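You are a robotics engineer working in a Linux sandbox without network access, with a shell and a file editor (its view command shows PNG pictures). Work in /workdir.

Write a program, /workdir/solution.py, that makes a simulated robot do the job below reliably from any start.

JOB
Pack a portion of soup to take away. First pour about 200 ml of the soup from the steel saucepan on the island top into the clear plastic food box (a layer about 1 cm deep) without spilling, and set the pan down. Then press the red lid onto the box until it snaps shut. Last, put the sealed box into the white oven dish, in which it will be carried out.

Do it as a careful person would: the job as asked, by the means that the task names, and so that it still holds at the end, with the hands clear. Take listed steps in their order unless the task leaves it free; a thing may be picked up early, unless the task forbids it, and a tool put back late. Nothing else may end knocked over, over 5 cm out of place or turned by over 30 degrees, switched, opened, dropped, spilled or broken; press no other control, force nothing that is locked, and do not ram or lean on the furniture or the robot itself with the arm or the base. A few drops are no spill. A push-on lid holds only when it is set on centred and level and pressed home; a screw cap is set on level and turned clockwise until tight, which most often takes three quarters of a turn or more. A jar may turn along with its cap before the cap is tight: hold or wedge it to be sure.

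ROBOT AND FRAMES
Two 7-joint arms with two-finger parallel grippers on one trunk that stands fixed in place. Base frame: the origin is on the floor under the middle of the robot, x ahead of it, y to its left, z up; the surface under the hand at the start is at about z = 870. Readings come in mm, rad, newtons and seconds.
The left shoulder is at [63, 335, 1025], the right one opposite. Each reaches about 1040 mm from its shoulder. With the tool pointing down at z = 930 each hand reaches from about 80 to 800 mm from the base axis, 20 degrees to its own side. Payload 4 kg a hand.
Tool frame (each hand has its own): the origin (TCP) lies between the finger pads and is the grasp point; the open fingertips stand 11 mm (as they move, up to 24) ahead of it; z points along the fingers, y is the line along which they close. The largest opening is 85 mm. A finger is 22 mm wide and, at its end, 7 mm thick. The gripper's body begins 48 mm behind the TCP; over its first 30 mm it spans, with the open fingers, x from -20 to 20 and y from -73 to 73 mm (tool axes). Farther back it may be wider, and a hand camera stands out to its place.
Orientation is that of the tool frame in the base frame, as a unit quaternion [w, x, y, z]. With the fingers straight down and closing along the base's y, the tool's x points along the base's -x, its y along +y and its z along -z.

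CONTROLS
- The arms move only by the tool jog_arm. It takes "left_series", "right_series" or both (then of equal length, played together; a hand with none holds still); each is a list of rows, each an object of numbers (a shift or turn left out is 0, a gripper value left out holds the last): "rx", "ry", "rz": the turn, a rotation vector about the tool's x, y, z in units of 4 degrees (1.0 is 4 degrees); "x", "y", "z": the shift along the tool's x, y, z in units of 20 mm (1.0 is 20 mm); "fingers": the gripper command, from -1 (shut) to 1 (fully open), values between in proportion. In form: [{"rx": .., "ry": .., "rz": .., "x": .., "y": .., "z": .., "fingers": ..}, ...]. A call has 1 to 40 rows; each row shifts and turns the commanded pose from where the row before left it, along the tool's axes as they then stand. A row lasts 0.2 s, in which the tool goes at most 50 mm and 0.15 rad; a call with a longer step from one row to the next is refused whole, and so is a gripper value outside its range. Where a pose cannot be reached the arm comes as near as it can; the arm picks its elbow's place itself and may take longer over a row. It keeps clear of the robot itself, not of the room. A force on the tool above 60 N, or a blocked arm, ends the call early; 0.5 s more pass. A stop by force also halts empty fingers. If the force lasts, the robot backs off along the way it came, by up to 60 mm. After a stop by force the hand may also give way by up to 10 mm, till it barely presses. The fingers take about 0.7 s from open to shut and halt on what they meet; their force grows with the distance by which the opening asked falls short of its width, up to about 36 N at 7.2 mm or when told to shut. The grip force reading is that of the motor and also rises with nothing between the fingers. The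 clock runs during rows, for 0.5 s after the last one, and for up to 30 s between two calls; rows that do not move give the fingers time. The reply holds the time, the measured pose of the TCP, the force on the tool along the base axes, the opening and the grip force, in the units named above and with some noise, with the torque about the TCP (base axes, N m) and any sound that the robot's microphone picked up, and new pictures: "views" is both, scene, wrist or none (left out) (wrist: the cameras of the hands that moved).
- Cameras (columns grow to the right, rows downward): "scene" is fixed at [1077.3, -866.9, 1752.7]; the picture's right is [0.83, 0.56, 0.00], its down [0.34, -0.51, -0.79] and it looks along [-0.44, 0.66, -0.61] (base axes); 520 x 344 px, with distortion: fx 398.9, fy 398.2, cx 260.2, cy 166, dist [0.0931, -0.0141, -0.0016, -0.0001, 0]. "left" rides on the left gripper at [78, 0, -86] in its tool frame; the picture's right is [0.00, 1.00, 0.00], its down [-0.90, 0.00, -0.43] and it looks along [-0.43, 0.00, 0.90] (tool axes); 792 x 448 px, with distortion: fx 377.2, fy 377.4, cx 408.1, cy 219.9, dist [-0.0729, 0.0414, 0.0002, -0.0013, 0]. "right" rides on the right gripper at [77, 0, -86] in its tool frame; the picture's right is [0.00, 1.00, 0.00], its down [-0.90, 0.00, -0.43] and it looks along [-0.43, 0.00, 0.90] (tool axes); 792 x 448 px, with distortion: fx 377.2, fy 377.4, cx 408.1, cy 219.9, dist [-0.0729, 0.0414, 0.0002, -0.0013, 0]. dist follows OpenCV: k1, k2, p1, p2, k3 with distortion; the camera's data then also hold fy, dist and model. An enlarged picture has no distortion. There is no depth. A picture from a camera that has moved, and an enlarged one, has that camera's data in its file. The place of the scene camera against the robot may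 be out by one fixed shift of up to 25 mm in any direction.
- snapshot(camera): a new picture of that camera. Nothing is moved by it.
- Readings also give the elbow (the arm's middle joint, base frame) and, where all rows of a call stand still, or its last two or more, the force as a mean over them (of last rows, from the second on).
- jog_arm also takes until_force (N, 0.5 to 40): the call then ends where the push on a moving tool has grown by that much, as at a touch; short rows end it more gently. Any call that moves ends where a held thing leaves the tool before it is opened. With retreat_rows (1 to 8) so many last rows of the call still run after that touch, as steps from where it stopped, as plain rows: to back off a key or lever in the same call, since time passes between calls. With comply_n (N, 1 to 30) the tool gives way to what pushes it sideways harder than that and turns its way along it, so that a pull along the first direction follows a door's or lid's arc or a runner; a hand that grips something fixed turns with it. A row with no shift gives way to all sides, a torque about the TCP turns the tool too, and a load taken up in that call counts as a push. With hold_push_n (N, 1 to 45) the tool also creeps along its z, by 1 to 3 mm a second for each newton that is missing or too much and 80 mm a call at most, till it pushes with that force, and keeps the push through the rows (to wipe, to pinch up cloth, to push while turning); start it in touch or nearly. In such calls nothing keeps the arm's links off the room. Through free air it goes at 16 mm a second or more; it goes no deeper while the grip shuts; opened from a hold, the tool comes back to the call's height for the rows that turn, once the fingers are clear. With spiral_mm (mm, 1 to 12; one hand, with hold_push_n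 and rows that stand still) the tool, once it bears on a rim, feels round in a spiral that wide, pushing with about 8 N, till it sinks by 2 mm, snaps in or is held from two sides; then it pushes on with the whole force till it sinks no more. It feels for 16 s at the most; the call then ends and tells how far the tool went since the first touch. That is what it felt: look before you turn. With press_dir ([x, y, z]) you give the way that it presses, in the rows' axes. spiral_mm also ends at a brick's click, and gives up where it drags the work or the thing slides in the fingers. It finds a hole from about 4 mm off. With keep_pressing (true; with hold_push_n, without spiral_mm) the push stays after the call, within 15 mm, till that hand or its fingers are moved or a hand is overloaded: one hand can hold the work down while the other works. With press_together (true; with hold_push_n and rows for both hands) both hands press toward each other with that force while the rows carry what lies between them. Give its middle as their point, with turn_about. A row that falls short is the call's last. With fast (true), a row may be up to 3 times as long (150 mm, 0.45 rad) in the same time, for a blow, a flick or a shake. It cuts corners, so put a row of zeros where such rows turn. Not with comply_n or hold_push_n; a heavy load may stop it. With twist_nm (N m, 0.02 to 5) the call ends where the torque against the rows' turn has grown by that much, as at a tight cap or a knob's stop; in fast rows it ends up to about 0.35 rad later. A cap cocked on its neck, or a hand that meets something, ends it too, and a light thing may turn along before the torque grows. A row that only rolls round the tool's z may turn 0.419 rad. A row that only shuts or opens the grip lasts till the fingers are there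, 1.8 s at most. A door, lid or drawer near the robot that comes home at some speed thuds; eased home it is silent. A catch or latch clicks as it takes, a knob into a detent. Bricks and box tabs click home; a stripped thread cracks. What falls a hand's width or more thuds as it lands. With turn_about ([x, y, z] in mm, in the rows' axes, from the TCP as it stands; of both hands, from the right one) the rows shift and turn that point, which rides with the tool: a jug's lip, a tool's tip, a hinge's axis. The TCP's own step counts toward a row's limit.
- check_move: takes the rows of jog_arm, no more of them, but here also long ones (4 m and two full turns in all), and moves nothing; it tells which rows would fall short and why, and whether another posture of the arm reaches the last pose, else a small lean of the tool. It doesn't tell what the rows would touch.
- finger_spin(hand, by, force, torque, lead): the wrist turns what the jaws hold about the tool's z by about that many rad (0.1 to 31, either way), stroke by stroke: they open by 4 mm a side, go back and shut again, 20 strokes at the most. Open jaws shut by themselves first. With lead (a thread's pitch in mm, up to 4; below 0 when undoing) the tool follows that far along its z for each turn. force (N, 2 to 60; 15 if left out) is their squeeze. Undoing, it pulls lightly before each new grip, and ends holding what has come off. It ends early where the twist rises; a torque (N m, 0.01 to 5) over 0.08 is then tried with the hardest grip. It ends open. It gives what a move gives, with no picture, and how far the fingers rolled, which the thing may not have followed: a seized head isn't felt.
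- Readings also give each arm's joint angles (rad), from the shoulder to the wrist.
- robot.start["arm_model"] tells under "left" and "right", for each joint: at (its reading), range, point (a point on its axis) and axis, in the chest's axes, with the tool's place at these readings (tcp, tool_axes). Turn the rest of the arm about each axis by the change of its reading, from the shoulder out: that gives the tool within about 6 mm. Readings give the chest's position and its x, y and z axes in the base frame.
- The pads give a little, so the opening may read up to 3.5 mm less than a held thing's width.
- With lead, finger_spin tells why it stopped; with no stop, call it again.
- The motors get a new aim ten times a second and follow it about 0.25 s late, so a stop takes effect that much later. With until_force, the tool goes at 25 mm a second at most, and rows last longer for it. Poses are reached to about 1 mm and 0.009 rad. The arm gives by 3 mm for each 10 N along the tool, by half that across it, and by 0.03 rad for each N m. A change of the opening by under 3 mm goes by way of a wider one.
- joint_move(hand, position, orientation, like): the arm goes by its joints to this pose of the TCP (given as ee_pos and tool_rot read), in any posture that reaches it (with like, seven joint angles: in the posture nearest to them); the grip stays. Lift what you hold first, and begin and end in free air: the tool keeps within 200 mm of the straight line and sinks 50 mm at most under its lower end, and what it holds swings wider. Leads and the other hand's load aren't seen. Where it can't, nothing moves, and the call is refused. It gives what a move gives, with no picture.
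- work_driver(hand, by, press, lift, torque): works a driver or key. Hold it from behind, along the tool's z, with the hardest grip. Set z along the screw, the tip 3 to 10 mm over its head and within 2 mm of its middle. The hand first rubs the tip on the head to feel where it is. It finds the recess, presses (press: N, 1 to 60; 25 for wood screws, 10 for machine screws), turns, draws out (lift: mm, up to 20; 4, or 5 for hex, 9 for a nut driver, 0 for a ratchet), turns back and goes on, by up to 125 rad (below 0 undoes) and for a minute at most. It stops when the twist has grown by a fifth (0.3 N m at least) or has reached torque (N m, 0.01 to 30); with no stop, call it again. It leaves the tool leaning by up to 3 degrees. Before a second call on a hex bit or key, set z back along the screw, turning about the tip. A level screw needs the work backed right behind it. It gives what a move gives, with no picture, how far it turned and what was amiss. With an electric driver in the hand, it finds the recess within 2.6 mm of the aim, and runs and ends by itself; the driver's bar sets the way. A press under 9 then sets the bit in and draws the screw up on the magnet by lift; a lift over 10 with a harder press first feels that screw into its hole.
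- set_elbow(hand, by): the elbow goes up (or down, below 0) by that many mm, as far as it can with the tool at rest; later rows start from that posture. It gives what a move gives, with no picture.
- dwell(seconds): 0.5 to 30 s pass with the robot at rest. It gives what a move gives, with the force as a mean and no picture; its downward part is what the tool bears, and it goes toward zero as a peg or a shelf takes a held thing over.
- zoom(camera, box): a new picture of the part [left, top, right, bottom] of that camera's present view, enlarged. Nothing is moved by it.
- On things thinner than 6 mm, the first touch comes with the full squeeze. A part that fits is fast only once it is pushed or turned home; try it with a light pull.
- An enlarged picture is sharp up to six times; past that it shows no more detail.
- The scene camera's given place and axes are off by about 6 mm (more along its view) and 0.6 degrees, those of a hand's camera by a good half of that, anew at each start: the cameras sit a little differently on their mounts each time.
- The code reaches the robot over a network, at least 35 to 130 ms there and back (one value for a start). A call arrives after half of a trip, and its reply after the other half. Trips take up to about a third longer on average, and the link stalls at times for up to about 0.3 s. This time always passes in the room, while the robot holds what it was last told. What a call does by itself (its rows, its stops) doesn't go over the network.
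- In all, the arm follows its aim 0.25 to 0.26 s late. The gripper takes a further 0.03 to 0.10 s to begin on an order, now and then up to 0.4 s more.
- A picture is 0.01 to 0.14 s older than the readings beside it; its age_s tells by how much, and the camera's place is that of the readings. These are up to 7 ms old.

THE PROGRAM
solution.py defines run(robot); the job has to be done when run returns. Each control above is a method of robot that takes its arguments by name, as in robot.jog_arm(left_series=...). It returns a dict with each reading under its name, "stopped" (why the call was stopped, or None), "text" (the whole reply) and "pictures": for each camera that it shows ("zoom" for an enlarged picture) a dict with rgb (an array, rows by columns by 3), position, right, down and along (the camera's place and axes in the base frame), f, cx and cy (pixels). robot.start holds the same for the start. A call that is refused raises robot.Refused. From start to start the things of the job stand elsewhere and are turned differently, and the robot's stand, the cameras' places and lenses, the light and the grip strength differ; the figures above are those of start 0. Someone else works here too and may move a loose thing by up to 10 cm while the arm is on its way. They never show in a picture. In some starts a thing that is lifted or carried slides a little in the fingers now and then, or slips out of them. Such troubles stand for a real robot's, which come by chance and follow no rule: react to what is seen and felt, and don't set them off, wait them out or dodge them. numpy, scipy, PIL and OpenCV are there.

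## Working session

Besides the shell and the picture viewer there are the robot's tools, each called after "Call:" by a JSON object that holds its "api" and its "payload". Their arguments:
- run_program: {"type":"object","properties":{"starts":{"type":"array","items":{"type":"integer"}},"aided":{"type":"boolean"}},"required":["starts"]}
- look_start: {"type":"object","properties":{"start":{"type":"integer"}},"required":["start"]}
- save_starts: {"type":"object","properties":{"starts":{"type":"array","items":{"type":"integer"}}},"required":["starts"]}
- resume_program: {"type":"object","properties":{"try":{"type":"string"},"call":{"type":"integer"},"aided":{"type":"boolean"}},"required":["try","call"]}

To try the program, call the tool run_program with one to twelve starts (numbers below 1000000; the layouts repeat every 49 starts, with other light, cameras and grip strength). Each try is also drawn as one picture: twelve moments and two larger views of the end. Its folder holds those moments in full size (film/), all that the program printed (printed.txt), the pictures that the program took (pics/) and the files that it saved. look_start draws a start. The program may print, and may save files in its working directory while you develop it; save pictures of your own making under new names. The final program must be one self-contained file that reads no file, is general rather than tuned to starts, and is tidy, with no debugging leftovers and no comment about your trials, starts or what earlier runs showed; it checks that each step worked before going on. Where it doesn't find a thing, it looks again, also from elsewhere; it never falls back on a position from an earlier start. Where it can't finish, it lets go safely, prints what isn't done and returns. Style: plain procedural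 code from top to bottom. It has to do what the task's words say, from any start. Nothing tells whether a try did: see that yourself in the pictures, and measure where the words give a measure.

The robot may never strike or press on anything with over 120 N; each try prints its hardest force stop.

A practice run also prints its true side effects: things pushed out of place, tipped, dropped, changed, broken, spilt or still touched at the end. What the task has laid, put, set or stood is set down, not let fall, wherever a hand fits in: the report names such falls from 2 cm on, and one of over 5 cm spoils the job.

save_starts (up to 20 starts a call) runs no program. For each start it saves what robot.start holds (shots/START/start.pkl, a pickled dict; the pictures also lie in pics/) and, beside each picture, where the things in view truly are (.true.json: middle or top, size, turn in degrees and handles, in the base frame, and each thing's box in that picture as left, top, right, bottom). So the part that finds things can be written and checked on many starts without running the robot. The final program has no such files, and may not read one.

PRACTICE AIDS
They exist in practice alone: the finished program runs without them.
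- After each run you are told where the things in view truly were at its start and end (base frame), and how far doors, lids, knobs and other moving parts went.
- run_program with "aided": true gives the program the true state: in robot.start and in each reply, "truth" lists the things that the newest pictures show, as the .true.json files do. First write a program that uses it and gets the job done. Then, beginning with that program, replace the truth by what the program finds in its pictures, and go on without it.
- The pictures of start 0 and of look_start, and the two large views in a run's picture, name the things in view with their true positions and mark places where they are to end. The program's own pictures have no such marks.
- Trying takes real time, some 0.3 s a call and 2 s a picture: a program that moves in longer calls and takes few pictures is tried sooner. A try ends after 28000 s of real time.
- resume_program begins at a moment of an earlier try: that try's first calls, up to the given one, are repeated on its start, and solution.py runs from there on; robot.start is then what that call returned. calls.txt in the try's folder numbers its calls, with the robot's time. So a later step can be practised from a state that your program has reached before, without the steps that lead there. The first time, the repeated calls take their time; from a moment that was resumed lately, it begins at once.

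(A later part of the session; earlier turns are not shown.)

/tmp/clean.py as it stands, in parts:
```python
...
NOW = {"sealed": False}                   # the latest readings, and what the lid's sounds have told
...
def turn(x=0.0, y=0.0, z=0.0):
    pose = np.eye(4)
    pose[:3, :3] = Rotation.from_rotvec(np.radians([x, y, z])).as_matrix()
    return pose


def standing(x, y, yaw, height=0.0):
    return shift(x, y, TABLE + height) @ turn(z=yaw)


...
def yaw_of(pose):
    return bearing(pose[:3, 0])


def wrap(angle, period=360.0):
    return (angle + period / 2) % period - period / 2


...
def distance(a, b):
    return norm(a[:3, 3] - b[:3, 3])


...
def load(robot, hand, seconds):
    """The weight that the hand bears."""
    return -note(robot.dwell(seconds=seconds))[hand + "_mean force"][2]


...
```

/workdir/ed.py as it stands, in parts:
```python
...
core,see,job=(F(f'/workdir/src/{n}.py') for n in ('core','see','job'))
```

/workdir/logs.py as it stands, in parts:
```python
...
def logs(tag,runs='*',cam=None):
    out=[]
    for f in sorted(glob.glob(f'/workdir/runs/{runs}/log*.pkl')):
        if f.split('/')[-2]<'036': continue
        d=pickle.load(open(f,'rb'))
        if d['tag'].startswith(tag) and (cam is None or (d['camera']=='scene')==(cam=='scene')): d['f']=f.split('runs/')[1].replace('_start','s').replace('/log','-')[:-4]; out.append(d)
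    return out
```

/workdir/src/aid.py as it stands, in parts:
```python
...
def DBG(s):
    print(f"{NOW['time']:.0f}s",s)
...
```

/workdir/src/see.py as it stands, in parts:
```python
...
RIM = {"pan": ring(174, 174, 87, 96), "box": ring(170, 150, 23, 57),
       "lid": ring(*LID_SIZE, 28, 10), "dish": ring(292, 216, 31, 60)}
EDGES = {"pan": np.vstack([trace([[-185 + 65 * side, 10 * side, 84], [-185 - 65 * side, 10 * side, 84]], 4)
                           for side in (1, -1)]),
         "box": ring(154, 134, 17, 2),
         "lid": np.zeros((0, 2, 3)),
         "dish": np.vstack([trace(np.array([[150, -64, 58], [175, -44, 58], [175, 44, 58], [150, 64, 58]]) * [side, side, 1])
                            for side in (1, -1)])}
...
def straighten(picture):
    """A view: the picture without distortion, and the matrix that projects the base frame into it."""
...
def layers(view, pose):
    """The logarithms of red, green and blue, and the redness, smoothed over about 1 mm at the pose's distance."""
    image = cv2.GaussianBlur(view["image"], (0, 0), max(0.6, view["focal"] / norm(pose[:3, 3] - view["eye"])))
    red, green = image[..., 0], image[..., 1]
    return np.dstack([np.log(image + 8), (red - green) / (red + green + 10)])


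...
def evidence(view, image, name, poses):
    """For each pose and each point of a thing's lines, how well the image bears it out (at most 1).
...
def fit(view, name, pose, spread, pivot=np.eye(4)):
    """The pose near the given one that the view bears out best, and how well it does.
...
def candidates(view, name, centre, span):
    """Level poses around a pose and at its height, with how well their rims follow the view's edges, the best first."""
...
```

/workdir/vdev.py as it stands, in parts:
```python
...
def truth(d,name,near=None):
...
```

```bash
cd /workdir && cat v16.py logs.py vdev.py ed.py; cat v13.py; cat strip.py | head -40; ls runs | tail -30
```

```text
import sys
exec(open('vdev.py').read())
old={}; exec(open('src/core.py').read()+open('src/see_v6.py').read()+'\ndef DBG(s): pass',old)
what=sys.argv[1]; name=what.split()[1]
def err(d,p):
    if p is None: return 'NONE'.ljust(30)
    t=truth(d,name,p); return f"{(inv(t)@p)[:3,3]} {wrap(yaw_of(p)-yaw_of(t)):.1f}".ljust(30)
seen=set()
for d in logs(what,sys.argv[2],'hand'):
    if TN[name] not in d['seen'] or d['f'].startswith('040s4'): continue
    v=straighten(d['pic']); out=[]
    g=d['guess'] if what.startswith('measure') else truth(d,name)
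    key=(d['f'].split('-')[0],tuple((v['eye']/25).round()),tuple((g[:3,3]/25).round()),d['now']['time']>170)
    if key in seen: continue
    seen.add(key)
    for G in (old,globals()):
        msg=[]; G['DBG']=msg.append; G['look']=lambda *a:v
        p=G['measure'](None,None,name,g) if what.startswith('measure') else G['pick_out'](v,name,g)
        q=msg[-1].split('q ')[1] if what.startswith('measure') else ' '.join(f'{x:.2f}' for x in sorted([float(m.split()[3])+float(m.split()[5]) for m in msg])[::-1][:2])
        out.append(err(d,p)+q.ljust(10))
    print(d['f'].ljust(11),d['camera'][0],f"{norm(v['eye']-g[:3,3]):.0f}",' | '.join(out),flush=True)
import pickle,glob
def logs(tag,runs='*',cam=None):
    out=[]
    for f in sorted(glob.glob(f'/workdir/runs/{runs}/log*.pkl')):
        if f.split('/')[-2]<'036': continue
        d=pickle.load(open(f,'rb'))
        if d['tag'].startswith(tag) and (cam is None or (d['camera']=='scene')==(cam=='scene')): d['f']=f.split('runs/')[1].replace('_start','s').replace('/log','-')[:-4]; out.append(d)
    return out
import pickle,glob,json,sys,time
exec(open('/workdir/src/core.py').read()); exec(open('/workdir/src/see.py').read())
from logs import logs
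from mont import mont
np.set_printoptions(precision=1, suppress=True, linewidth=200)
TN={'pan':'saucepan','box':'food box','lid':'lid','dish':'oven dish'}
def truth(d,name,near=None):
    t=d['truth'][TN[name]]; c=np.array(t['centre'],float)
    if name=='pan':
        v=np.array(t['handles'][0])-c; u=v[:2]/norm(v[:2]); yaw=bearing(-u)
        if t['tilt']<1: yaw=t['yaw']+180; tilt=0
        else: tilt=np.degrees(np.arctan2(v[2],norm(v[:2])))-18.2
        return shift(*c)@turn(z=yaw)@turn(y=tilt)@shift(83,0,-48.5)
    yaw=t['yaw']+180
    if near is not None: yaw=yaw_of(near)+wrap(yaw-yaw_of(near),180)
    if name=='lid':
        tilt=turn(y=-3.7 if abs(wrap(yaw-t['yaw']))>90 else 3.7) if c[2]<890 and t['tilt']>2 else np.eye(4)
        return shift(*c)@turn(z=yaw)@tilt@shift(z=-8.5)
    return standing(c[0],c[1],yaw)
def unroll(view,pose,tr,W=15,s=3):
    offs=np.arange(-W,W,1/s)
    n=len(tr); k=np.arange(0,n-1,0.125); P=np.stack([np.interp(k,np.arange(n),tr.reshape(n,6)[:,j]) for j in range(6)],1)
    pts=P[None,:,:3]+offs[::-1,None,None]*P[None,:,3:]
    M=view['projection']@pose
    im=np.nan_to_num(np.vstack([sample(view,view['image'],pose[None],p) for p in pts]))
    im=(im*1.35).clip(0,255).astype(np.uint8)[...,::-1].copy(); im[W*s,::12]=(0,255,0); im[-1]=0
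    return im
def DBG(s): pass
class F:
    def __init__(s,p): s.p=p; s.s=open(p).read()
    def __call__(s,a,b):
        assert s.s.count(a)==1,(s.s.count(a),a)
        s.s=s.s.replace(a,b); open(s.p,'w').write(s.s)
core,see,job=(F(f'/workdir/src/{n}.py') for n in ('core','see','job'))
exec(open('vdev.py').read())
import os
if not os.path.exists('/tmp/HP.pkl'):
    P=[]
    for d in logs('held lid','0[34]*'):
        r,k=d['f'].split('-'); f=f"runs/{r.replace('s','_start')}/log{int(k)-1:03d}.pkl"
        P.append((pickle.load(open(f,'rb')),d))
    pickle.dump(P,open('/tmp/HP.pkl','wb'))
P=pickle.load(open('/tmp/HP.pkl','rb'))
R={}
for b,d in P:
    vb=straighten(b['pic']); tb=truth(b,'box',d['guess']); pb,qb=fit(vb,'box',tb@shift(2,2),[5,5,0,0,0,3]); eb=(inv(tb)@pb)[:2,3]
    c=candidates(vb,'box',tb,250); rank=[i for i,(p,s) in enumerate(c) if distance(p,pb)<8][:1]
    v=straighten(d['pic']); g=d['guess']; ct=np.array(d['truth']['lid']['centre']); s=f"{d['f']:11s} box q {qb:.2f} rank {rank} e {eb} tilt {d['truth']['lid']['tilt']} dz {place(g,[0,0,8.5])[2]-ct[2]:.1f}"
    for name,sp in dict(none=None,cur=[5,5,.3,1.5,2,2],flat=[5,5,0,0,0,2],ytilt=[5,5,0,0,2,2]).items():
        p,q=(g,0) if sp is None else fit(v,'lid',g,sp,shift(0,76,LID_PANEL))
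        e=(tb[:3,:3].T@(place(p,[0,0,8.5])-ct))[:2]-eb; R.setdefault(name,[]).append(e)
        s+=f" | {q:.2f} {e}"+(f" {rotation_between(g,p)[:2]}" if name in('cur','ytilt') else '')
    print(s)
for k,e in R.items(): print(k,np.mean(e,0),np.std(e,0),np.abs(e).max(0))
import re,ast,sys
src=''.join(open(f'src/{n}.py').read() for n in ('core','see','job'))
out=''.join(l for l in src.splitlines(True) if not l.strip().startswith('DBG('))
out=out.replace('except robot.Refused as e:','except robot.Refused:')
ast.parse(out)
open(sys.argv[1] if len(sys.argv)>1 else 'solution.py','w').write(out)
# unused names
t=ast.parse(out)
loads={n.id for n in ast.walk(t) if isinstance(n,ast.Name) and isinstance(n.ctx,ast.Load)}
for n in t.body:
    if isinstance(n,ast.FunctionDef):
        if n.name not in loads and n.name!='run': print('unused fn',n.name)
        st={x.id for x in ast.walk(n) if isinstance(x,ast.Name) and isinstance(x.ctx,ast.Store)}|{a.arg for a in n.args.args}
        ld={x.id for x in ast.walk(n) if isinstance(x,ast.Name) and isinstance(x.ctx,ast.Load)}
        for u in st-ld-{'_'}: print('unused',n.name,u)
    if isinstance(n,ast.Assign):
        for x in ast.walk(n):
            if isinstance(x,ast.Name) and isinstance(x.ctx,ast.Store) and x.id not in loads: print('unused const',x.id)
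print(len(out.splitlines()),'lines, longest',max(map(len,out.splitlines())))
040_start6
041_start2
042_start2
043_start12
044_start12
044_start16
044_start21
044_start4
045_start12
045_start21
046_start2
046_start21
047_start0
047_start12
047_start21
047_start3
047_start8
048_start12
048_start21
048_start25
048_start45
049_start21
050_start11
050_start15
050_start2
050_start21
050_start28
050_start32
050_start35
050_start4
```

```bash
cd /workdir && export MALLOC_TRIM_THRESHOLD_=1000000000 MALLOC_MMAP_THRESHOLD_=1000000000 OMP_NUM_THREADS=1 OPENBLAS_NUM_THREADS=1 && python3 - <<'E'
from ed import *
see('''    DBG(f"      along {4 * best.x[-1]:.1f}") if 0 else NOW.update(along=4 * best.x[-1])\n''','')
see('[4, 4, 8, 3, 3, 3] if name','[4, 4, 3, 3, 3, 3] if name')
see('[5, 5, 3, 1.5, 1.5, 3] if name','[5, 5, 1, 1.5, 1.5, 3] if name')
see('"box": 0.95, "lid": 1.35','"box": 0.9, "lid": 1.35')
see('"box": 0.14, "lid": 0.45','"box": 0.1, "lid": 0.45')
E
(timeout 550 python3 v16.py "measure lid" "050*" > /tmp/a.txt &  timeout 550 python3 v16.py "pick lid" "050*" > /tmp/b.txt; wait); cat /tmp/a.txt /tmp/b.txt
```

```text
050s11-018  l 295 [1.7 2.4 8.5] -0.5            0.86       | [2.1 2.5 9.9] -0.5            0.86      
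050s11-019  l 224 [1.5 2.4 9.6] -0.4            0.83       | [0.9 2.4 8.5] -0.4            0.83      
050s11-025  r 274 [ 2.9  0.5 -1.4] -0.6         0.83       | [ 3.1  0.6 -0.6] -0.6         0.83      
050s11-028  l 286 [0.9 6.1 0.9] -0.4            0.84       | [-0.4  3.7 -0.3] -0.3         0.84      
050s11-029  l 241 [-0.3  5.3  1.2] 2.4          0.76       | [-1.7  3.3  0.6] 2.8          0.76      
050s15-015  r 290 [ 4.1  4.5 -3.8] 0.4          0.75       | [-2.8  3.9  5.9] 0.7          0.83      
050s15-016  r 221 [ 4.3  4.1 -9. ] 0.6          0.78       | [ 2.2  3.8 -4.4] 0.7          0.78      
050s15-022  l 293 [-12.3  -7.8 -16.6] -89.4     0.63       | [ 6.2  0.2 -9.4] -0.1         0.85      
050s15-024  r 290 [  7.2   2.8 -11.3] 0.5       0.68       | [  6.8   2.8 -10.6] 0.5       0.68      
050s15-025  r 215 [  8.5   4.9 -10.7] -0.4      0.68       | [ 12.8   5.1 -12.5] -1.1      0.68      
050s15-027  r 288 [  6.4   3.9 -10.5] 0.1       0.70       | [  6.6   4.  -10.9] 0.0       0.70      
050s15-028  r 214 [  9.6   3.9 -10.1] -1.4      0.71       | [ 10.4   4.  -11.8] -1.4      0.71      
050s15-030  r 288 [  5.2   2.6 -11.1] 1.3       0.80       | [  5.6   2.5 -12.7] 1.2       0.80      
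050s15-031  r 216 [  8.5   2.9 -12.7] 0.2       0.77       | [  8.1   2.9 -11.2] 0.1       0.77      
050s15-033  r 290 [  5.3   3.4 -11.5] 1.1       0.81       | [  5.6   3.4 -12. ] 1.2       0.81      
050s2-015   r 295 [-0.7  2.8 -2.5] -0.2         0.84       | [-2.7  2.7  1.6] -0.1         0.84      
050s2-016   r 222 [-0.8  2.4 -3.2] 0.4          0.80       | [-1.3  2.7 -2.7] 0.1          0.80      
050s2-022   l 276 [-1.8 -0.7  2.8] 0.2          0.85       | [-2.7 -0.6  1.5] 0.2          0.85      
050s2-025   r 285 [ 0.2 -2.  -2.7] 0.5          0.77       | [-2.8  4.   0.5] 0.5          0.77      
050s2-026   r 238 [ 2.  -2.8 -3.6] -0.6         0.67       | [ 2.3 -3.7 -4. ] -0.6         0.67      
050s21-022  r 309 [-1.5 -4.4 -3.8] 0.1          0.72       | [-2.  -4.4 -1.9] 0.3          0.72      
050s21-023  r 233 [-2.3 -3.8 -4.3] 0.2          0.74       | [-2.3 -4.1 -3.8] 0.3          0.73      
050s21-028  l 284 [-0.2 -2.7 -4.5] -0.2         0.83       | [ 3.8  5.  -0.1] 0.0          0.82      
050s21-029  l 240 [-1.3 -4.7 -4.2] 1.3          0.79       | [-2.3 -5.3 -4.6] 1.5          0.79      
050s21-033  l 286 [-0.4 -1.4 -3.5] 0.5          0.82       | [3.2 5.9 0.2] 0.5             0.82      
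050s21-034  l 239 [-1.7 -3.2 -4.2] 1.4          0.80       | [-2.1 -3.1 -4. ] 1.3          0.80      
050s28-028  l 296 [-0.  -1.6  0.8] -1.0         0.84       | [ 0.3 -1.7  1.1] -0.7         0.84      
050s28-029  l 224 [-0.7 -0.8  1.7] -1.1         0.81       | [-1.1 -0.8  0.9] -1.0         0.81      
050s28-035  r 292 [ 1.7 -2.5 -0.8] -0.3         0.85       | [ 2.4 -2.5  0.2] -0.3         0.85      
050s28-036  r 219 [ 1.6 -3.4 -1.5] -0.3         0.82       | [ 1.8 -3.2 -0.9] -0.2         0.82      
050s28-042  l 275 [-1.4 -0.   0.3] -0.4         0.83       | [-1.7  0.1  1.2] -0.5         0.83      
050s28-045  l 285 [ 0.6 -3.3  0.8] 0.7          0.85       | [ 0.8 -2.9  1.2] 0.5          0.86      
050s28-046  l 239 [-1.4 -4.   0.6] 1.8          0.75       | [-1.1 -2.6  1. ] 1.9          0.76      
050s32-018  l 297 [-0.7  0.4 -1.8] -0.0         0.83       | [-0.8  0.2 -1.1] 0.1          0.83      
050s32-019  l 223 [-1.   0.  -1.7] -0.1         0.80       | [-1.   0.  -1.6] -0.2         0.80      
050s32-022  l 296 [-0.5  0.2 -2.4] 0.4          0.83       | [-0.9  0.3 -1.1] 0.6          0.83      
050s32-023  l 224 [-0.7  0.  -2.5] 0.4          0.80       | [-0.7 -0.1 -2.6] 0.3          0.80      
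050s32-035  r 293 [-0.9 -6.4  1.1] 0.5          0.80       | [-0.7 -6.2  0.7] 0.4          0.80      
050s32-036  r 222 [-0.7 -5.8  0.8] -0.3         0.79       | [-0.7 -5.6  0.7] -0.1         0.79      
050s32-042  r 274 [-0.   4.8 -1.6] 0.3          0.84       | [ 0.4  5.  -0.7] 0.3          0.84      
050s32-045  l 285 [-0.  -6.  -2.4] -0.3         0.83       | [-0.9 -3.7 -1.2] -0.6         0.83      
050s32-046  l 238 [ 1.6 -6.3 -1.8] -1.1         0.78       | [ 3.4 -9.5 -3.2] -1.4         0.78      
050s35-023  r 294 [ 1.4  3.3 -2.5] 0.4          0.83       | [-2.8  3.4  5.7] 0.2          0.83      
050s35-024  r 223 [ 1.3  3.2 -2.6] 0.3          0.82       | [ 1.1  3.1 -2.2] 0.3          0.82      
050s35-029  r 274 [-1.1 -4.  -1.3] 0.0          0.86       | [ 0.3 -4.3  1.3] 0.1          0.86      
050s35-032  r 284 [ 0.6 -1.5 -4.1] -0.2         0.80       | [-2.6  5.4 -0.2] -0.4         0.80      
050s35-033  r 238 [ 2.4 -2.  -4.7] -2.1         0.73       | [ 2.8 -2.4 -4.8] -2.0         0.73      
050s4-016   r 295 [-3.9 -1.4 -3.2] -0.2         0.82       | [-5.3 -1.5 -0.2] -0.1         0.82      
050s4-017   r 223 [-3.6 -2.  -3.6] -0.4         0.79       | [-3.9 -2.1 -3. ] -0.4         0.79      
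050s4-023   r 275 [ 3.5  2.4 -2.5] -0.2         0.83       | [4.9 2.2 1.4] -0.1            0.83      
050s4-026   l 285 [ 0.  -7.6  0.5] 1.2          0.79       | [ 0.4 -7.3  0.9] 1.4          0.79      
050s4-027   l 237 [-0.3 -7.   1.1] 1.6          0.71       | [ -2.  -10.2  -0.3] 1.7       0.71      
050s11-016  l 442 [-0.5  2.8 10.1] -0.1         1.70 1.33  | [-0.6  2.5  5.2] 0.0          1.70 1.26 
050s11-022  r 397 [ 2.4 -3.1 -0.9] -0.4         1.70 1.19  | [ 2.1 -2.9  0.3] -0.5         1.70 1.19 
050s11-026  r 397 [ 3.5  0.8 -0.1] 0.0          1.72 1.22  | [3.4 0.7 1.1] -0.2            1.72 1.22 
050s11-032  r 398 [ 4.3 -2.6  0.7] 0.3          1.75 1.23  | [ 5.6 -3.1 -3.1] 0.1          1.75 1.23 
050s15-013  l 446 [-2.9 -1.1  7.9] 0.1          1.69 1.28  | [-2.9 -1.   3.5] 0.0          1.69 1.22 
050s15-019  l 513 [-3.9 -2.6  4.9] 0.7          1.37 1.19  | [-3.8 -3.7 -0.4] 0.5          1.37 1.18 
050s15-021  r 402 [  2.8  -1.9 -12.2] 0.8       1.58 1.19  | [ 2.7 -1.9 -6.9] 0.7          1.58 1.18 
050s15-023  r 391 [  2.7  -2.4 -11.4] 0.7       1.53 1.10  | [ 2.3 -2.3 -5.5] 0.8          1.53 1.10 
050s15-026  r 391 [  2.9  -2.8 -11. ] 0.8       1.72 1.21  | [ 2.6 -3.  -7.1] 0.9          1.72 1.21 
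050s15-029  r 389 [  3.1  -1.7 -11.3] 0.9       1.73 1.21  | [ 2.9 -1.8 -8.4] 0.7          1.73 1.21 
050s2-013   l 451 [-3.2 -0.5  2.4] -0.1         1.68 1.07  | [-3.3 -0.6  1.5] 0.0          1.68 1.07 
050s2-019   r 400 [ 2.8 -1.5 -1.8] 0.3          1.72 1.22  | [ 2.8 -1.6  2.2] 0.3          1.72 1.22 
050s2-023   r 399 [ 2.2 -3.1 -0.6] 0.2          1.75 1.22  | [ 1.9 -3.1  2.4] 0.0          1.75 1.22 
050s2-029   l 393 [ 2.  -0.8  1.6] -0.4         1.74 1.24  | [ 1.9 -0.9 -0.3] -0.2         1.74 1.24 
050s21-006  l 441 [ 3.5  3.7 -1.3] 0.5          1.72 1.09  | [3.5 3.8 0.3] 0.4             1.72 1.09 
050s21-020  l 444 [ 3.1  3.9 -1.2] 0.0          1.72 1.08  | [3.1 4.1 0.2] 0.4             1.72 1.08 
050s21-026  r 398 [ 3.5  4.4 -5.2] -0.3         1.74 1.21  | [3.1 4.7 0.3] -0.3            1.73 1.21 
050s21-031  r 402 [ 3.6  5.2 -4.7] 0.3          1.73 1.21  | [3.2 5.4 1.2] 0.2             1.73 1.21 
050s21-039  l 411 NONE                          0.94 0.83  | NONE                          0.94 0.82 
050s21-041  l 383 NONE                          1.07 0.90  | NONE                          1.06 0.90 
050s21-042  l 426 NONE                          1.07 0.83  | NONE                          1.08 0.84 
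050s21-046  l 375 NONE                          1.11 0.92  | NONE                          1.05 0.88 
050s21-048  l 399 NONE                          1.00 0.84  | NONE                          1.00 0.84 
050s21-050  l 434 NONE                          1.10 0.90  | NONE                          1.10 0.90 
050s21-051  l 380 NONE                          1.15 0.93  | NONE                          1.15 0.93 
050s28-026  l 450 [ 1.7 -3.2  1.2] -0.4         1.71 1.07  | [ 1.6 -3.2  1.6] -0.5         1.71 1.07 
050s28-031  l 498 [-6.9  2.6 -6.7] -0.8         1.36 1.23  | [-6.7  2.6 -5.5] -0.7         1.36 1.22 
050s28-033  r 412 [-0.8 -2.8 -0.6] -0.4         1.70 1.16  | [-0.8 -3.2 -3.6] -0.4         1.70 1.12 
050s28-034  l 391 [-2.1 -0.6 -0.1] -0.8         1.74 1.22  | [-2.3 -0.7 -3.9] -0.9         1.73 1.22 
050s28-049  l 395 [-0.  -2.9  0.4] -0.5         1.77 1.19  | [ 0.4 -3.7 -2.1] -0.4         1.77 1.19 
050s32-016  l 446 [ 1.2 -1.1 -0.5] -0.2         1.71 1.07  | [ 1.5 -1.1  2.2] -0.0         1.71 1.07 
050s32-020  l 445 [ 1.7 -0.7 -0.3] 0.1          1.71 1.07  | [ 1.5 -0.8  1. ] 0.4          1.71 1.07 
050s32-032  l 500 [-2.9 -1.2 -2.5] -0.8         1.41 1.11  | [-2.5 -1.5 -3.9] -0.7         1.41 1.08 
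050s32-034  r 398 [ 5.9 -1.7 -0. ] -0.3         1.69 1.21  | [ 6.  -1.8 -2.8] -0.2         1.69 1.21 
050s32-039  r 397 [ 7.2 -0.4 -1.9] 0.5          1.73 1.21  | [ 7.2 -0.2  0.6] 0.5          1.73 1.21 
050s32-043  r 398 [ 2.6 -6.3 -2. ] -0.3         1.70 1.21  | [ 2.6 -6.2 -0.1] -0.3         1.70 1.21 
050s32-049  l 395 [-0.7 -3.7 -1.7] -0.1         1.75 1.16  | [-1.1 -4.1 -3.2] 0.0          1.75 1.16 
050s35-007  l 446 [ 3.9 -0.4  6.3] -0.0         1.69 1.21  | [ 3.7 -0.4  2.2] -0.2         1.69 1.15 
050s35-021  l 445 [ 3.8 -0.1  6.6] -0.1         1.69 1.07  | [ 3.7 -0.1  2.5] -0.0         1.69 1.07 
050s35-027  r 400 [-4.  -1.7 -3.3] -0.1         1.72 1.23  | [-4.2 -1.3  0.6] -0.2         1.72 1.20 
050s35-030  r 399 [-2.4  3.7 -2.9] -0.2         1.71 1.20  | [-1.9  3.8  1.6] -0.2         1.71 1.20 
050s35-036  r 396 [-3.4 -3.7 -3.2] -0.5         1.75 1.19  | [-3.2 -3.5 -3.4] -0.6         1.75 1.17 
050s4-014   l 450 [ 1.8 -3.8  1.1] -0.1         1.71 1.07  | [ 2.  -3.9  0.6] -0.2         1.71 1.07 
050s4-020   r 401 [ 5.9 -2.3 -0.8] -0.5         1.70 1.19  | [ 5.8 -2.2  1.6] -0.4         1.70 1.19 
050s4-030   l 394 [-1.2 -3.2 -0.1] -0.6         1.75 1.22  | [-1.3 -3.4 -2.9] -0.3         1.74 1.22 
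```

```bash
cd /workdir && export MALLOC_TRIM_THRESHOLD_=1000000000 MALLOC_MMAP_THRESHOLD_=1000000000 OMP_NUM_THREADS=1 OPENBLAS_NUM_THREADS=1 && 
(timeout 550 python3 v16.py "pick box" "050*" > /tmp/a.txt &  timeout 550 python3 v16.py "pick pan" "050*" > /tmp/b.txt; wait); cat /tmp/a.txt /tmp/b.txt
```

```text
050s11-004  r 449 [ 2.7 -1.3  0. ] -0.9         1.33 0.70  | [ 2.5 -1.5  0. ] -0.9         1.23 0.70 
050s11-007  r 449 [ 1.9 -3.3  0. ] -0.8         1.32 0.72  | [ 1.6 -3.   0. ] -0.9         1.23 0.70 
050s15-004  r 445 [-0.7 -0.6  0. ] 1.3          0.99 0.75  | [-2.7 -1.6  0. ] 0.9          1.11 0.73 
050s15-014  r 448 [ 0.4 -0.9  0. ] 0.6          1.15 0.69  | [-2.1 -1.6  0. ] 0.8          1.50 0.70 
050s2-004   r 449 [ 3.1 -1.7  0. ] -0.6         1.46 0.73  | [ 3.2 -1.6  0. ] -0.7         1.26 0.68 
050s2-014   r 449 [ 3.  -2.3  0. ] -0.8         1.51 0.71  | [ 3.  -2.3  0. ] -0.8         1.60 0.67 
050s21-004  r 446 [-0.4  5.8  0. ] 0.6          1.44 0.78  | [-0.2  5.8  0. ] 0.6          1.28 0.74 
050s21-012  r 446 [1.6 4.5 0. ] 0.4             1.31 0.59  | [1.8 4.4 0. ] 0.4             1.16 0.56 
050s21-021  r 450 [0.9 5.2 0. ] 0.4             1.42 0.56  | [1.1 5.1 0. ] 0.4             1.53 0.51 
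050s28-004  l 453 [-2.8  1.   0. ] -0.2         1.35 0.75  | [-2.5  1.6  0. ] -0.2         1.22 0.70 
050s28-009  l 449 [-2.2  0.8  0. ] -0.2         1.32 0.61  | [-1.6  1.1  0. ] -0.4         1.23 0.64 
050s28-027  l 449 [-2.2  0.6  0. ] -0.1         1.36 0.64  | [-1.5  0.9  0. ] -0.3         1.57 0.67 
050s32-004  r 450 [7.  0.5 0. ] 0.0             1.35 0.72  | [6.9 0.8 0. ] -0.1            1.18 0.73 
050s32-017  r 449 [6.7 0.6 0. ] -0.1            1.40 0.72  | [6.5 0.7 0. ] -0.1            1.52 0.73 
050s35-004  r 563 [-7.1  2.8  0. ] 0.6          1.09 0.71  | [-6.9  2.8  0. ] 0.6          0.94 0.64 
050s35-005  r 452 [-4.6 -0.7  0. ] 0.8          1.47 0.55  | [-4.6 -0.6  0. ] 0.7          1.27 0.55 
050s35-013  r 450 [-4.1 -1.3  0. ] 0.2          1.47 0.55  | [-4.1 -1.4  0. ] 0.2          1.27 0.52 
050s35-022  r 448 [-4.5 -1.3  0. ] 0.2          1.50 0.52  | [-4.5 -1.3  0. ] 0.2          1.60 0.49 
050s4-004   r 529 NONE                          0.70 0.65  | NONE                          0.67 0.66 
050s4-005   r 456 [ 4.7 -1.5  0. ] -1.0         1.36 0.69  | [ 4.6 -1.4  0. ] -1.0         1.17 0.65 
050s4-015   r 449 [ 5.2 -2.2  0. ] -1.1         1.41 0.83  | [ 5.1 -2.3  0. ] -1.0         1.53 0.76 
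050s11-002  r 445 [-1.8 -2.5 -0.5] -0.1         1.49       | [-1.  -3.  -0.5] -0.3         1.58      
050s11-006  r 448 [-0.7 -3.4 -0.5] -0.3         1.40       | [ 0.3 -3.4 -0.5] -0.4         1.53      
050s15-002  r 448 [ 0.5  0.3 -0.5] 1.3          1.30       | [-0.9 -1.4 -0.5] 1.0          1.48      
050s2-002   r 445 [ 2.  -1.  -0.5] -0.1         1.56       | [ 2.  -0.9 -0.5] -0.1         1.56      
050s21-002  r 447 [ 4.8  3.2 -0.5] 1.6          1.44       | [ 4.7  3.1 -0.5] 1.7          1.44      
050s21-011  r 449 [ 4.5  3.5 -0.5] 1.6          1.45 1.45  | [ 4.4  3.4 -0.5] 1.6          1.46 1.46 
050s28-002  r 456 [ 1.5  1.9 -0.5] 114.3        1.46       | [ 2.3  1.4 -0.5] 114.2        1.50      
050s28-008  r 449 [ 1.1  1.7 -0.5] -0.6         1.51       | [ 0.9  1.3 -0.5] -0.8         1.57      
050s32-002  r 451 [ 0.7 -5.7 -0.5] 1.2          1.54       | [ 1.  -6.  -0.5] 1.3          1.60      
050s35-002  r 449 [-2.1 -2.3 -0.5] 1.2          1.54       | [-2.2 -2.3 -0.5] 1.1          1.56      
050s4-002   r 451 [-1.   4.3 -0.5] -0.0         1.50       | [-1.2  4.  -0.5] -0.5         1.55      
```

```bash
cd /workdir && export MALLOC_TRIM_THRESHOLD_=1000000000 MALLOC_MMAP_THRESHOLD_=1000000000 OMP_NUM_THREADS=1 OPENBLAS_NUM_THREADS=1 && cat mont.py; cat > v17.py <<'E'
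exec(open('vdev.py').read())
import os
if not os.path.exists('/tmp/PP.pkl'):
    L=[];seen=set()
    for d in logs('pick pan','*','hand'):
        if 'saucepan' not in d['seen']: continue
        t=truth(d,'pan'); key=(d['f'].split('s')[1].split('-')[0],round(yaw_of(t)/10),tuple((np.array(d['pic']['position'])/30).round()))
        if key in seen: continue
        seen.add(key); L.append(d)
    pickle.dump(L,open('/tmp/PP.pkl','wb'))
L=pickle.load(open('/tmp/PP.pkl','rb'))
print(len(L))
ims=[]
for d in L:
    v=straighten(d['pic']); t=truth(d,'pan')
    c=candidates(v,'pan',standing(*t[:2,3],0),330)
    if not c or distance(c[0][0],t)>20: print(d['f'],'none'); continue
    base=fit(v,'pan',c[0][0],[4,4,0,0,0,0])[0]
    yaws=np.arange(0,360,1.5)
    poses=base@np.array([turn(z=y) for y in yaws])
    ev=evidence(v,layers(v,base),'pan',poses); n=len(RIM['pan']); m=len(EDGES['pan'])
    e=ev[:,n:n+m]; a=e[:,:m//2]; b=e[:,m//2:][:,::-1]
    near=np.abs(wrap(yaws-yaw_of(t)))<8
    s=f"{d['f']:11s}"
    for nm,sc in dict(sum=np.nansum(e,1)/2,mn=np.nansum(np.minimum(a,b),1),mnin=np.nansum(np.minimum(a,b)[:,:15],1)).items():
        s+=f" | {nm} {sc[near].max():.1f} {sc[~near].max():.1f}"
    print(s,'vis',np.isfinite(a[near]).mean().round(2))
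    if d['f'] in('050s28-002',): cv2.imwrite('view/a.png',v['image'][...,::-1])
E
python3 v17.py
```

```text
import sys, cv2, numpy as np
def mont(paths, out, cols=4, scale=1.0, labels=None):
    ims=[]
    for i,p in enumerate(paths):
        im=cv2.imread(p) if isinstance(p,str) else p.copy()
        im=cv2.resize(im,None,fx=scale,fy=scale,interpolation=cv2.INTER_AREA if scale<1 else cv2.INTER_CUBIC)
        if labels is not None or isinstance(p,str):
            cv2.putText(im,str(labels[i]) if labels is not None else p[-28:],(4,16),cv2.FONT_HERSHEY_SIMPLEX,0.5,(0,255,255),1)
        ims.append(im)
    h=max(i.shape[0] for i in ims); w=max(i.shape[1] for i in ims)
    rows=(len(ims)+cols-1)//cols
    M=np.zeros((rows*h,cols*w,3),np.uint8)
    for i,im in enumerate(ims):
        M[i//cols*h:i//cols*h+im.shape[0],i%cols*w:i%cols*w+im.shape[1]]=im
    cv2.imwrite(out,M)
if __name__=='__main__':
    mont(sys.argv[4:],sys.argv[1],int(sys.argv[2]),float(sys.argv[3]))
42
036s2-004   | sum 11.8 3.6 | mn 8.7 1.7 | mnin 5.3 0.1 vis 1.0
036s21-004  | sum 6.1 3.3 | mn 3.0 1.4 | mnin 2.6 0.0 vis 1.0
036s25-004  | sum 15.1 3.3 | mn 14.4 1.9 | mnin 6.8 0.4 vis 0.99
036s25-007  | sum 12.8 3.8 | mn 10.8 2.4 | mnin 6.5 0.2 vis 1.0
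036s7-004   | sum 7.8 3.4 | mn 5.2 1.5 | mnin 4.6 0.1 vis 0.61
036s7-007   | sum 12.0 3.4 | mn 8.2 1.5 | mnin 2.8 -0.0 vis 1.0
038s0-004   | sum 8.9 3.3 | mn 4.4 1.0 | mnin 3.1 0.0 vis 1.0
038s16-004  | sum 11.0 3.8 | mn 8.3 1.9 | mnin 6.3 0.3 vis 1.0
038s38-004  | sum 11.6 5.8 | mn 8.9 2.4 | mnin 5.5 2.2 vis 1.0
038s38-007  | sum 14.2 5.1 | mn 12.6 1.8 | mnin 5.0 1.6 vis 1.0
038s8-004   | sum 8.9 2.9 | mn 6.8 1.4 | mnin 3.4 0.9 vis 1.0
039s0-005   | sum 6.8 5.4 | mn 3.6 1.7 | mnin 5.5 2.1 vis 1.0
039s2-004   | sum 9.0 3.1 | mn 6.4 0.5 | mnin 5.6 0.4 vis 0.77
040s12-004  | sum 11.8 4.1 | mn 9.8 1.2 | mnin 5.3 0.0 vis 1.0
040s12-007  | sum 8.2 5.4 | mn 6.3 0.8 | mnin 3.2 0.1 vis 1.0
040s16-004  | sum 12.4 3.6 | mn 10.3 1.1 | mnin 6.4 2.2 vis 0.99
040s21-004  | sum 4.8 3.1 | mn 1.4 0.3 | mnin 1.3 -0.0 vis 1.0
040s3-004   | sum 13.7 5.9 | mn 11.7 1.3 | mnin 5.7 0.8 vis 1.0
040s4-004   | sum 14.3 3.5 | mn 12.9 1.9 | mnin 5.9 0.4 vis 1.0
040s4-171   | sum 14.5 3.3 | mn 13.1 1.3 | mnin 5.8 0.5 vis 1.0
040s4-281   | sum 8.5 4.2 | mn 5.5 0.9 | mnin 3.5 0.9 vis 1.0
040s4-483   | sum 5.9 3.4 | mn 3.9 1.9 | mnin 3.9 1.5 vis 1.0
040s6-004   | sum 13.2 3.9 | mn 11.0 0.6 | mnin 4.0 0.1 vis 0.91
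040s6-007   | sum 10.2 3.1 | mn 5.6 0.9 | mnin 4.8 0.2 vis 1.0
044s12-010  | sum 12.1 3.9 | mn 10.4 2.0 | mnin 5.5 0.1 vis 1.0
044s21-011  | sum 7.4 2.9 | mn 4.4 1.2 | mnin 3.0 -0.0 vis 1.0
044s21-017  | sum 11.5 5.0 | mn 8.9 1.4 | mnin 6.0 0.1 vis 1.0
044s21-029  | sum 12.5 3.7 | mn 9.3 1.3 | mnin 4.2 1.9 vis 1.0
048s25-002  | sum 14.4 3.9 | mn 13.7 2.0 | mnin 6.8 0.7 vis 1.0
048s25-008  | sum 13.6 4.1 | mn 11.2 0.3 | mnin 6.4 0.2 vis 1.0
048s45-002  | sum 11.6 5.4 | mn 8.8 3.2 | mnin 3.6 0.1 vis 1.0
048s45-011  | sum 12.1 3.4 | mn 9.1 1.8 | mnin 4.1 0.0 vis 1.0
048s45-014  | sum 7.6 3.8 | mn 4.6 1.9 | mnin 5.2 0.2 vis 1.0
050s11-002  | sum 12.7 4.3 | mn 10.4 1.0 | mnin 5.0 0.1 vis 1.0
050s11-006  | sum 10.0 4.1 | mn 6.7 2.0 | mnin 3.5 0.1 vis 1.0
050s15-002  | sum 10.1 4.1 | mn 7.3 1.1 | mnin 2.4 0.0 vis 1.0
050s28-002  | sum 4.4 7.0 | mn 2.9 4.6 | mnin 2.9 0.7 vis 0.32
050s28-008  | sum 6.6 3.8 | mn 5.3 1.3 | mnin 4.9 0.1 vis 0.49
050s28-011  | sum 14.5 3.7 | mn 13.4 1.8 | mnin 5.0 0.4 vis 1.0
050s32-002  | sum 3.8 3.6 | mn 2.4 1.5 | mnin 2.4 0.2 vis 0.34
050s32-006  | sum 12.6 4.3 | mn 11.1 2.1 | mnin 5.1 0.1 vis 1.0
050s35-002  | sum 11.8 3.5 | mn 9.3 1.7 | mnin 4.3 0.3 vis 1.0[ WARN:0@7.472] global loadsave.cpp:1063 imwrite_ Unsupported depth image for selected encoder is fallbacked to CV_8U.
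```

View /workdir/view/a.png

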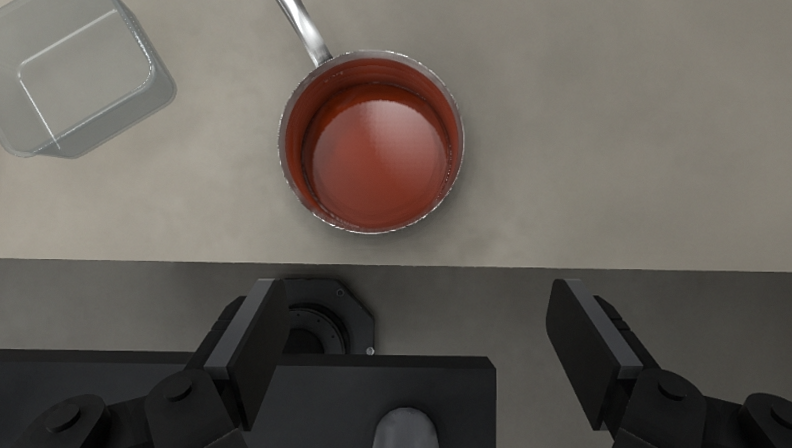

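```bash
cd /workdir && export MALLOC_TRIM_THRESHOLD_=1000000000 MALLOC_MMAP_THRESHOLD_=1000000000 OMP_NUM_THREADS=1 OPENBLAS_NUM_THREADS=1 && python3 - <<'E'
s=open('v17.py').read()
s=s.replace("dict(sum=np.nansum(e,1)/2,mn=np.nansum(np.minimum(a,b),1),mnin=np.nansum(np.minimum(a,b)[:,:15],1))","dict(lin=np.nansum(np.minimum(a,b)*np.linspace(1,0,m//2),1),sq=np.nansum(np.minimum(a,b)*np.linspace(1,0,m//2)**2,1),sumlin=np.nansum((a+b)/2*np.linspace(1,0,m//2),1))")
s=s.replace("{sc[~near].max():.1f}","{sc[~near].max():.1f} ({wrap(yaws[sc.argmax()]-yaw_of(t)):.0f})")
open('v17.py','w').write(s)
E
python3 v17.py 2>&1 | cut -c1-90
```

```text
[ WARN:0@4.258] global loadsave.cpp:1063 imwrite_ Unsupported depth image for selected enc
42
036s2-004   | lin 5.2 -0.0 (0) | sq 3.7 -0.0 (0) | sumlin 6.3 1.4 (0) vis 1.0
036s21-004  | lin 2.4 -0.0 (1) | sq 2.2 0.0 (1) | sumlin 3.9 2.4 (1) vis 1.0
036s25-004  | lin 7.3 0.1 (-2) | sq 4.9 0.1 (-2) | sumlin 7.6 1.2 (-2) vis 0.99
036s25-007  | lin 6.6 0.1 (0) | sq 4.6 0.1 (0) | sumlin 7.2 1.8 (0) vis 1.0
036s7-004   | lin 3.8 0.1 (-1) | sq 2.9 0.1 (-1) | sumlin 5.2 2.2 (-1) vis 0.61
036s7-007   | lin 3.7 -0.1 (0) | sq 2.4 -0.0 (0) | sumlin 5.8 2.2 (0) vis 1.0
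038s0-004   | lin 3.2 -0.1 (-1) | sq 2.6 -0.0 (-1) | sumlin 5.0 2.2 (0) vis 1.0
038s16-004  | lin 5.4 0.5 (2) | sq 4.1 0.5 (2) | sumlin 6.3 2.3 (2) vis 1.0
038s38-004  | lin 5.1 1.3 (2) | sq 3.7 0.9 (2) | sumlin 5.9 3.2 (0) vis 1.0
038s38-007  | lin 5.6 0.4 (-1) | sq 3.6 0.2 (-1) | sumlin 6.7 2.6 (-1) vis 1.0
038s8-004   | lin 3.4 0.6 (0) | sq 2.4 0.5 (0) | sumlin 4.6 2.1 (-2) vis 1.0
039s0-005   | lin 3.3 1.3 (0) | sq 2.9 0.7 (0) | sumlin 5.0 2.4 (0) vis 1.0
039s2-004   | lin 4.8 0.2 (0) | sq 3.8 -0.0 (0) | sumlin 6.0 1.8 (0) vis 0.77
040s12-004  | lin 4.7 -0.0 (1) | sq 3.4 -0.0 (1) | sumlin 6.0 2.2 (1) vis 1.0
040s12-007  | lin 3.2 0.0 (-0) | sq 2.2 0.0 (-0) | sumlin 4.3 2.9 (-0) vis 1.0
040s16-004  | lin 6.2 1.6 (2) | sq 4.5 1.3 (2) | sumlin 6.8 2.8 (2) vis 0.99
040s21-004  | lin 0.8 -0.1 (1) | sq 0.6 -0.0 (1) | sumlin 2.5 2.4 (1) vis 1.0
040s3-004   | lin 5.6 0.5 (0) | sq 3.8 0.5 (0) | sumlin 6.8 2.4 (0) vis 1.0
040s4-004   | lin 6.0 0.3 (-1) | sq 3.9 0.3 (-1) | sumlin 7.0 2.0 (-1) vis 1.0
040s4-171   | lin 6.0 0.4 (-1) | sq 3.9 0.3 (-1) | sumlin 7.0 2.5 (-1) vis 1.0
040s4-281   | lin 3.3 0.6 (-1) | sq 2.4 0.4 (-1) | sumlin 4.7 2.4 (-1) vis 1.0
040s4-483   | lin 3.2 1.2 (-0) | sq 2.7 0.8 (-0) | sumlin 4.1 2.5 (-0) vis 1.0
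040s6-004   | lin 5.0 0.1 (-0) | sq 2.9 0.1 (-0) | sumlin 6.3 1.7 (-0) vis 0.91
040s6-007   | lin 3.8 0.3 (0) | sq 3.1 0.1 (0) | sumlin 5.8 1.8 (0) vis 1.0
044s12-010  | lin 5.6 0.2 (-0) | sq 3.9 0.1 (-0) | sumlin 6.2 1.8 (-0) vis 1.0
044s21-011  | lin 2.6 -0.1 (1) | sq 2.2 -0.0 (1) | sumlin 4.3 2.0 (1) vis 1.0
044s21-017  | lin 5.0 0.4 (2) | sq 3.9 0.0 (2) | sumlin 5.8 2.6 (2) vis 1.0
044s21-029  | lin 4.6 1.1 (0) | sq 2.9 1.2 (0) | sumlin 6.3 2.3 (0) vis 1.0
048s25-002  | lin 7.2 0.3 (-2) | sq 4.9 0.2 (-2) | sumlin 7.5 1.5 (-2) vis 1.0
048s25-008  | lin 5.7 0.2 (-0) | sq 3.9 0.2 (-0) | sumlin 6.8 2.6 (-0) vis 1.0
048s45-002  | lin 4.1 0.1 (-1) | sq 2.5 0.1 (-1) | sumlin 5.9 2.4 (-1) vis 1.0
048s45-011  | lin 4.6 -0.0 (-1) | sq 2.8 -0.0 (-1) | sumlin 6.2 2.1 (-1) vis 1.0
048s45-014  | lin 4.0 0.2 (-0) | sq 3.5 0.2 (-0) | sumlin 5.2 2.2 (-0) vis 1.0
050s11-002  | lin 5.5 0.1 (-1) | sq 3.4 0.1 (-1) | sumlin 6.7 2.1 (-1) vis 1.0
050s11-006  | lin 3.4 0.1 (-2) | sq 2.6 0.0 (-2) | sumlin 5.0 1.2 (0) vis 1.0
050s15-002  | lin 3.3 0.1 (0) | sq 2.2 0.0 (0) | sumlin 4.8 2.4 (0) vis 1.0
050s28-002  | lin 2.5 0.2 (-1) | sq 2.2 0.1 (-1) | sumlin 3.3 1.9 (-1) vis 0.32
050s28-008  | lin 3.9 0.1 (0) | sq 3.0 0.1 (0) | sumlin 4.7 1.9 (0) vis 0.49
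050s28-011  | lin 6.1 0.4 (-0) | sq 4.0 0.0 (-0) | sumlin 6.9 2.3 (-0) vis 1.0
050s32-002  | lin 2.1 0.2 (0) | sq 1.8 0.1 (0) | sumlin 3.0 1.4 (2) vis 0.34
050s32-006  | lin 6.0 0.1 (0) | sq 4.0 -0.0 (0) | sumlin 6.5 1.6 (0) vis 1.0
050s35-002  | lin 4.6 0.2 (1) | sq 3.2 0.2 (1) | sumlin 5.9 1.5 (1) vis 1.0
```

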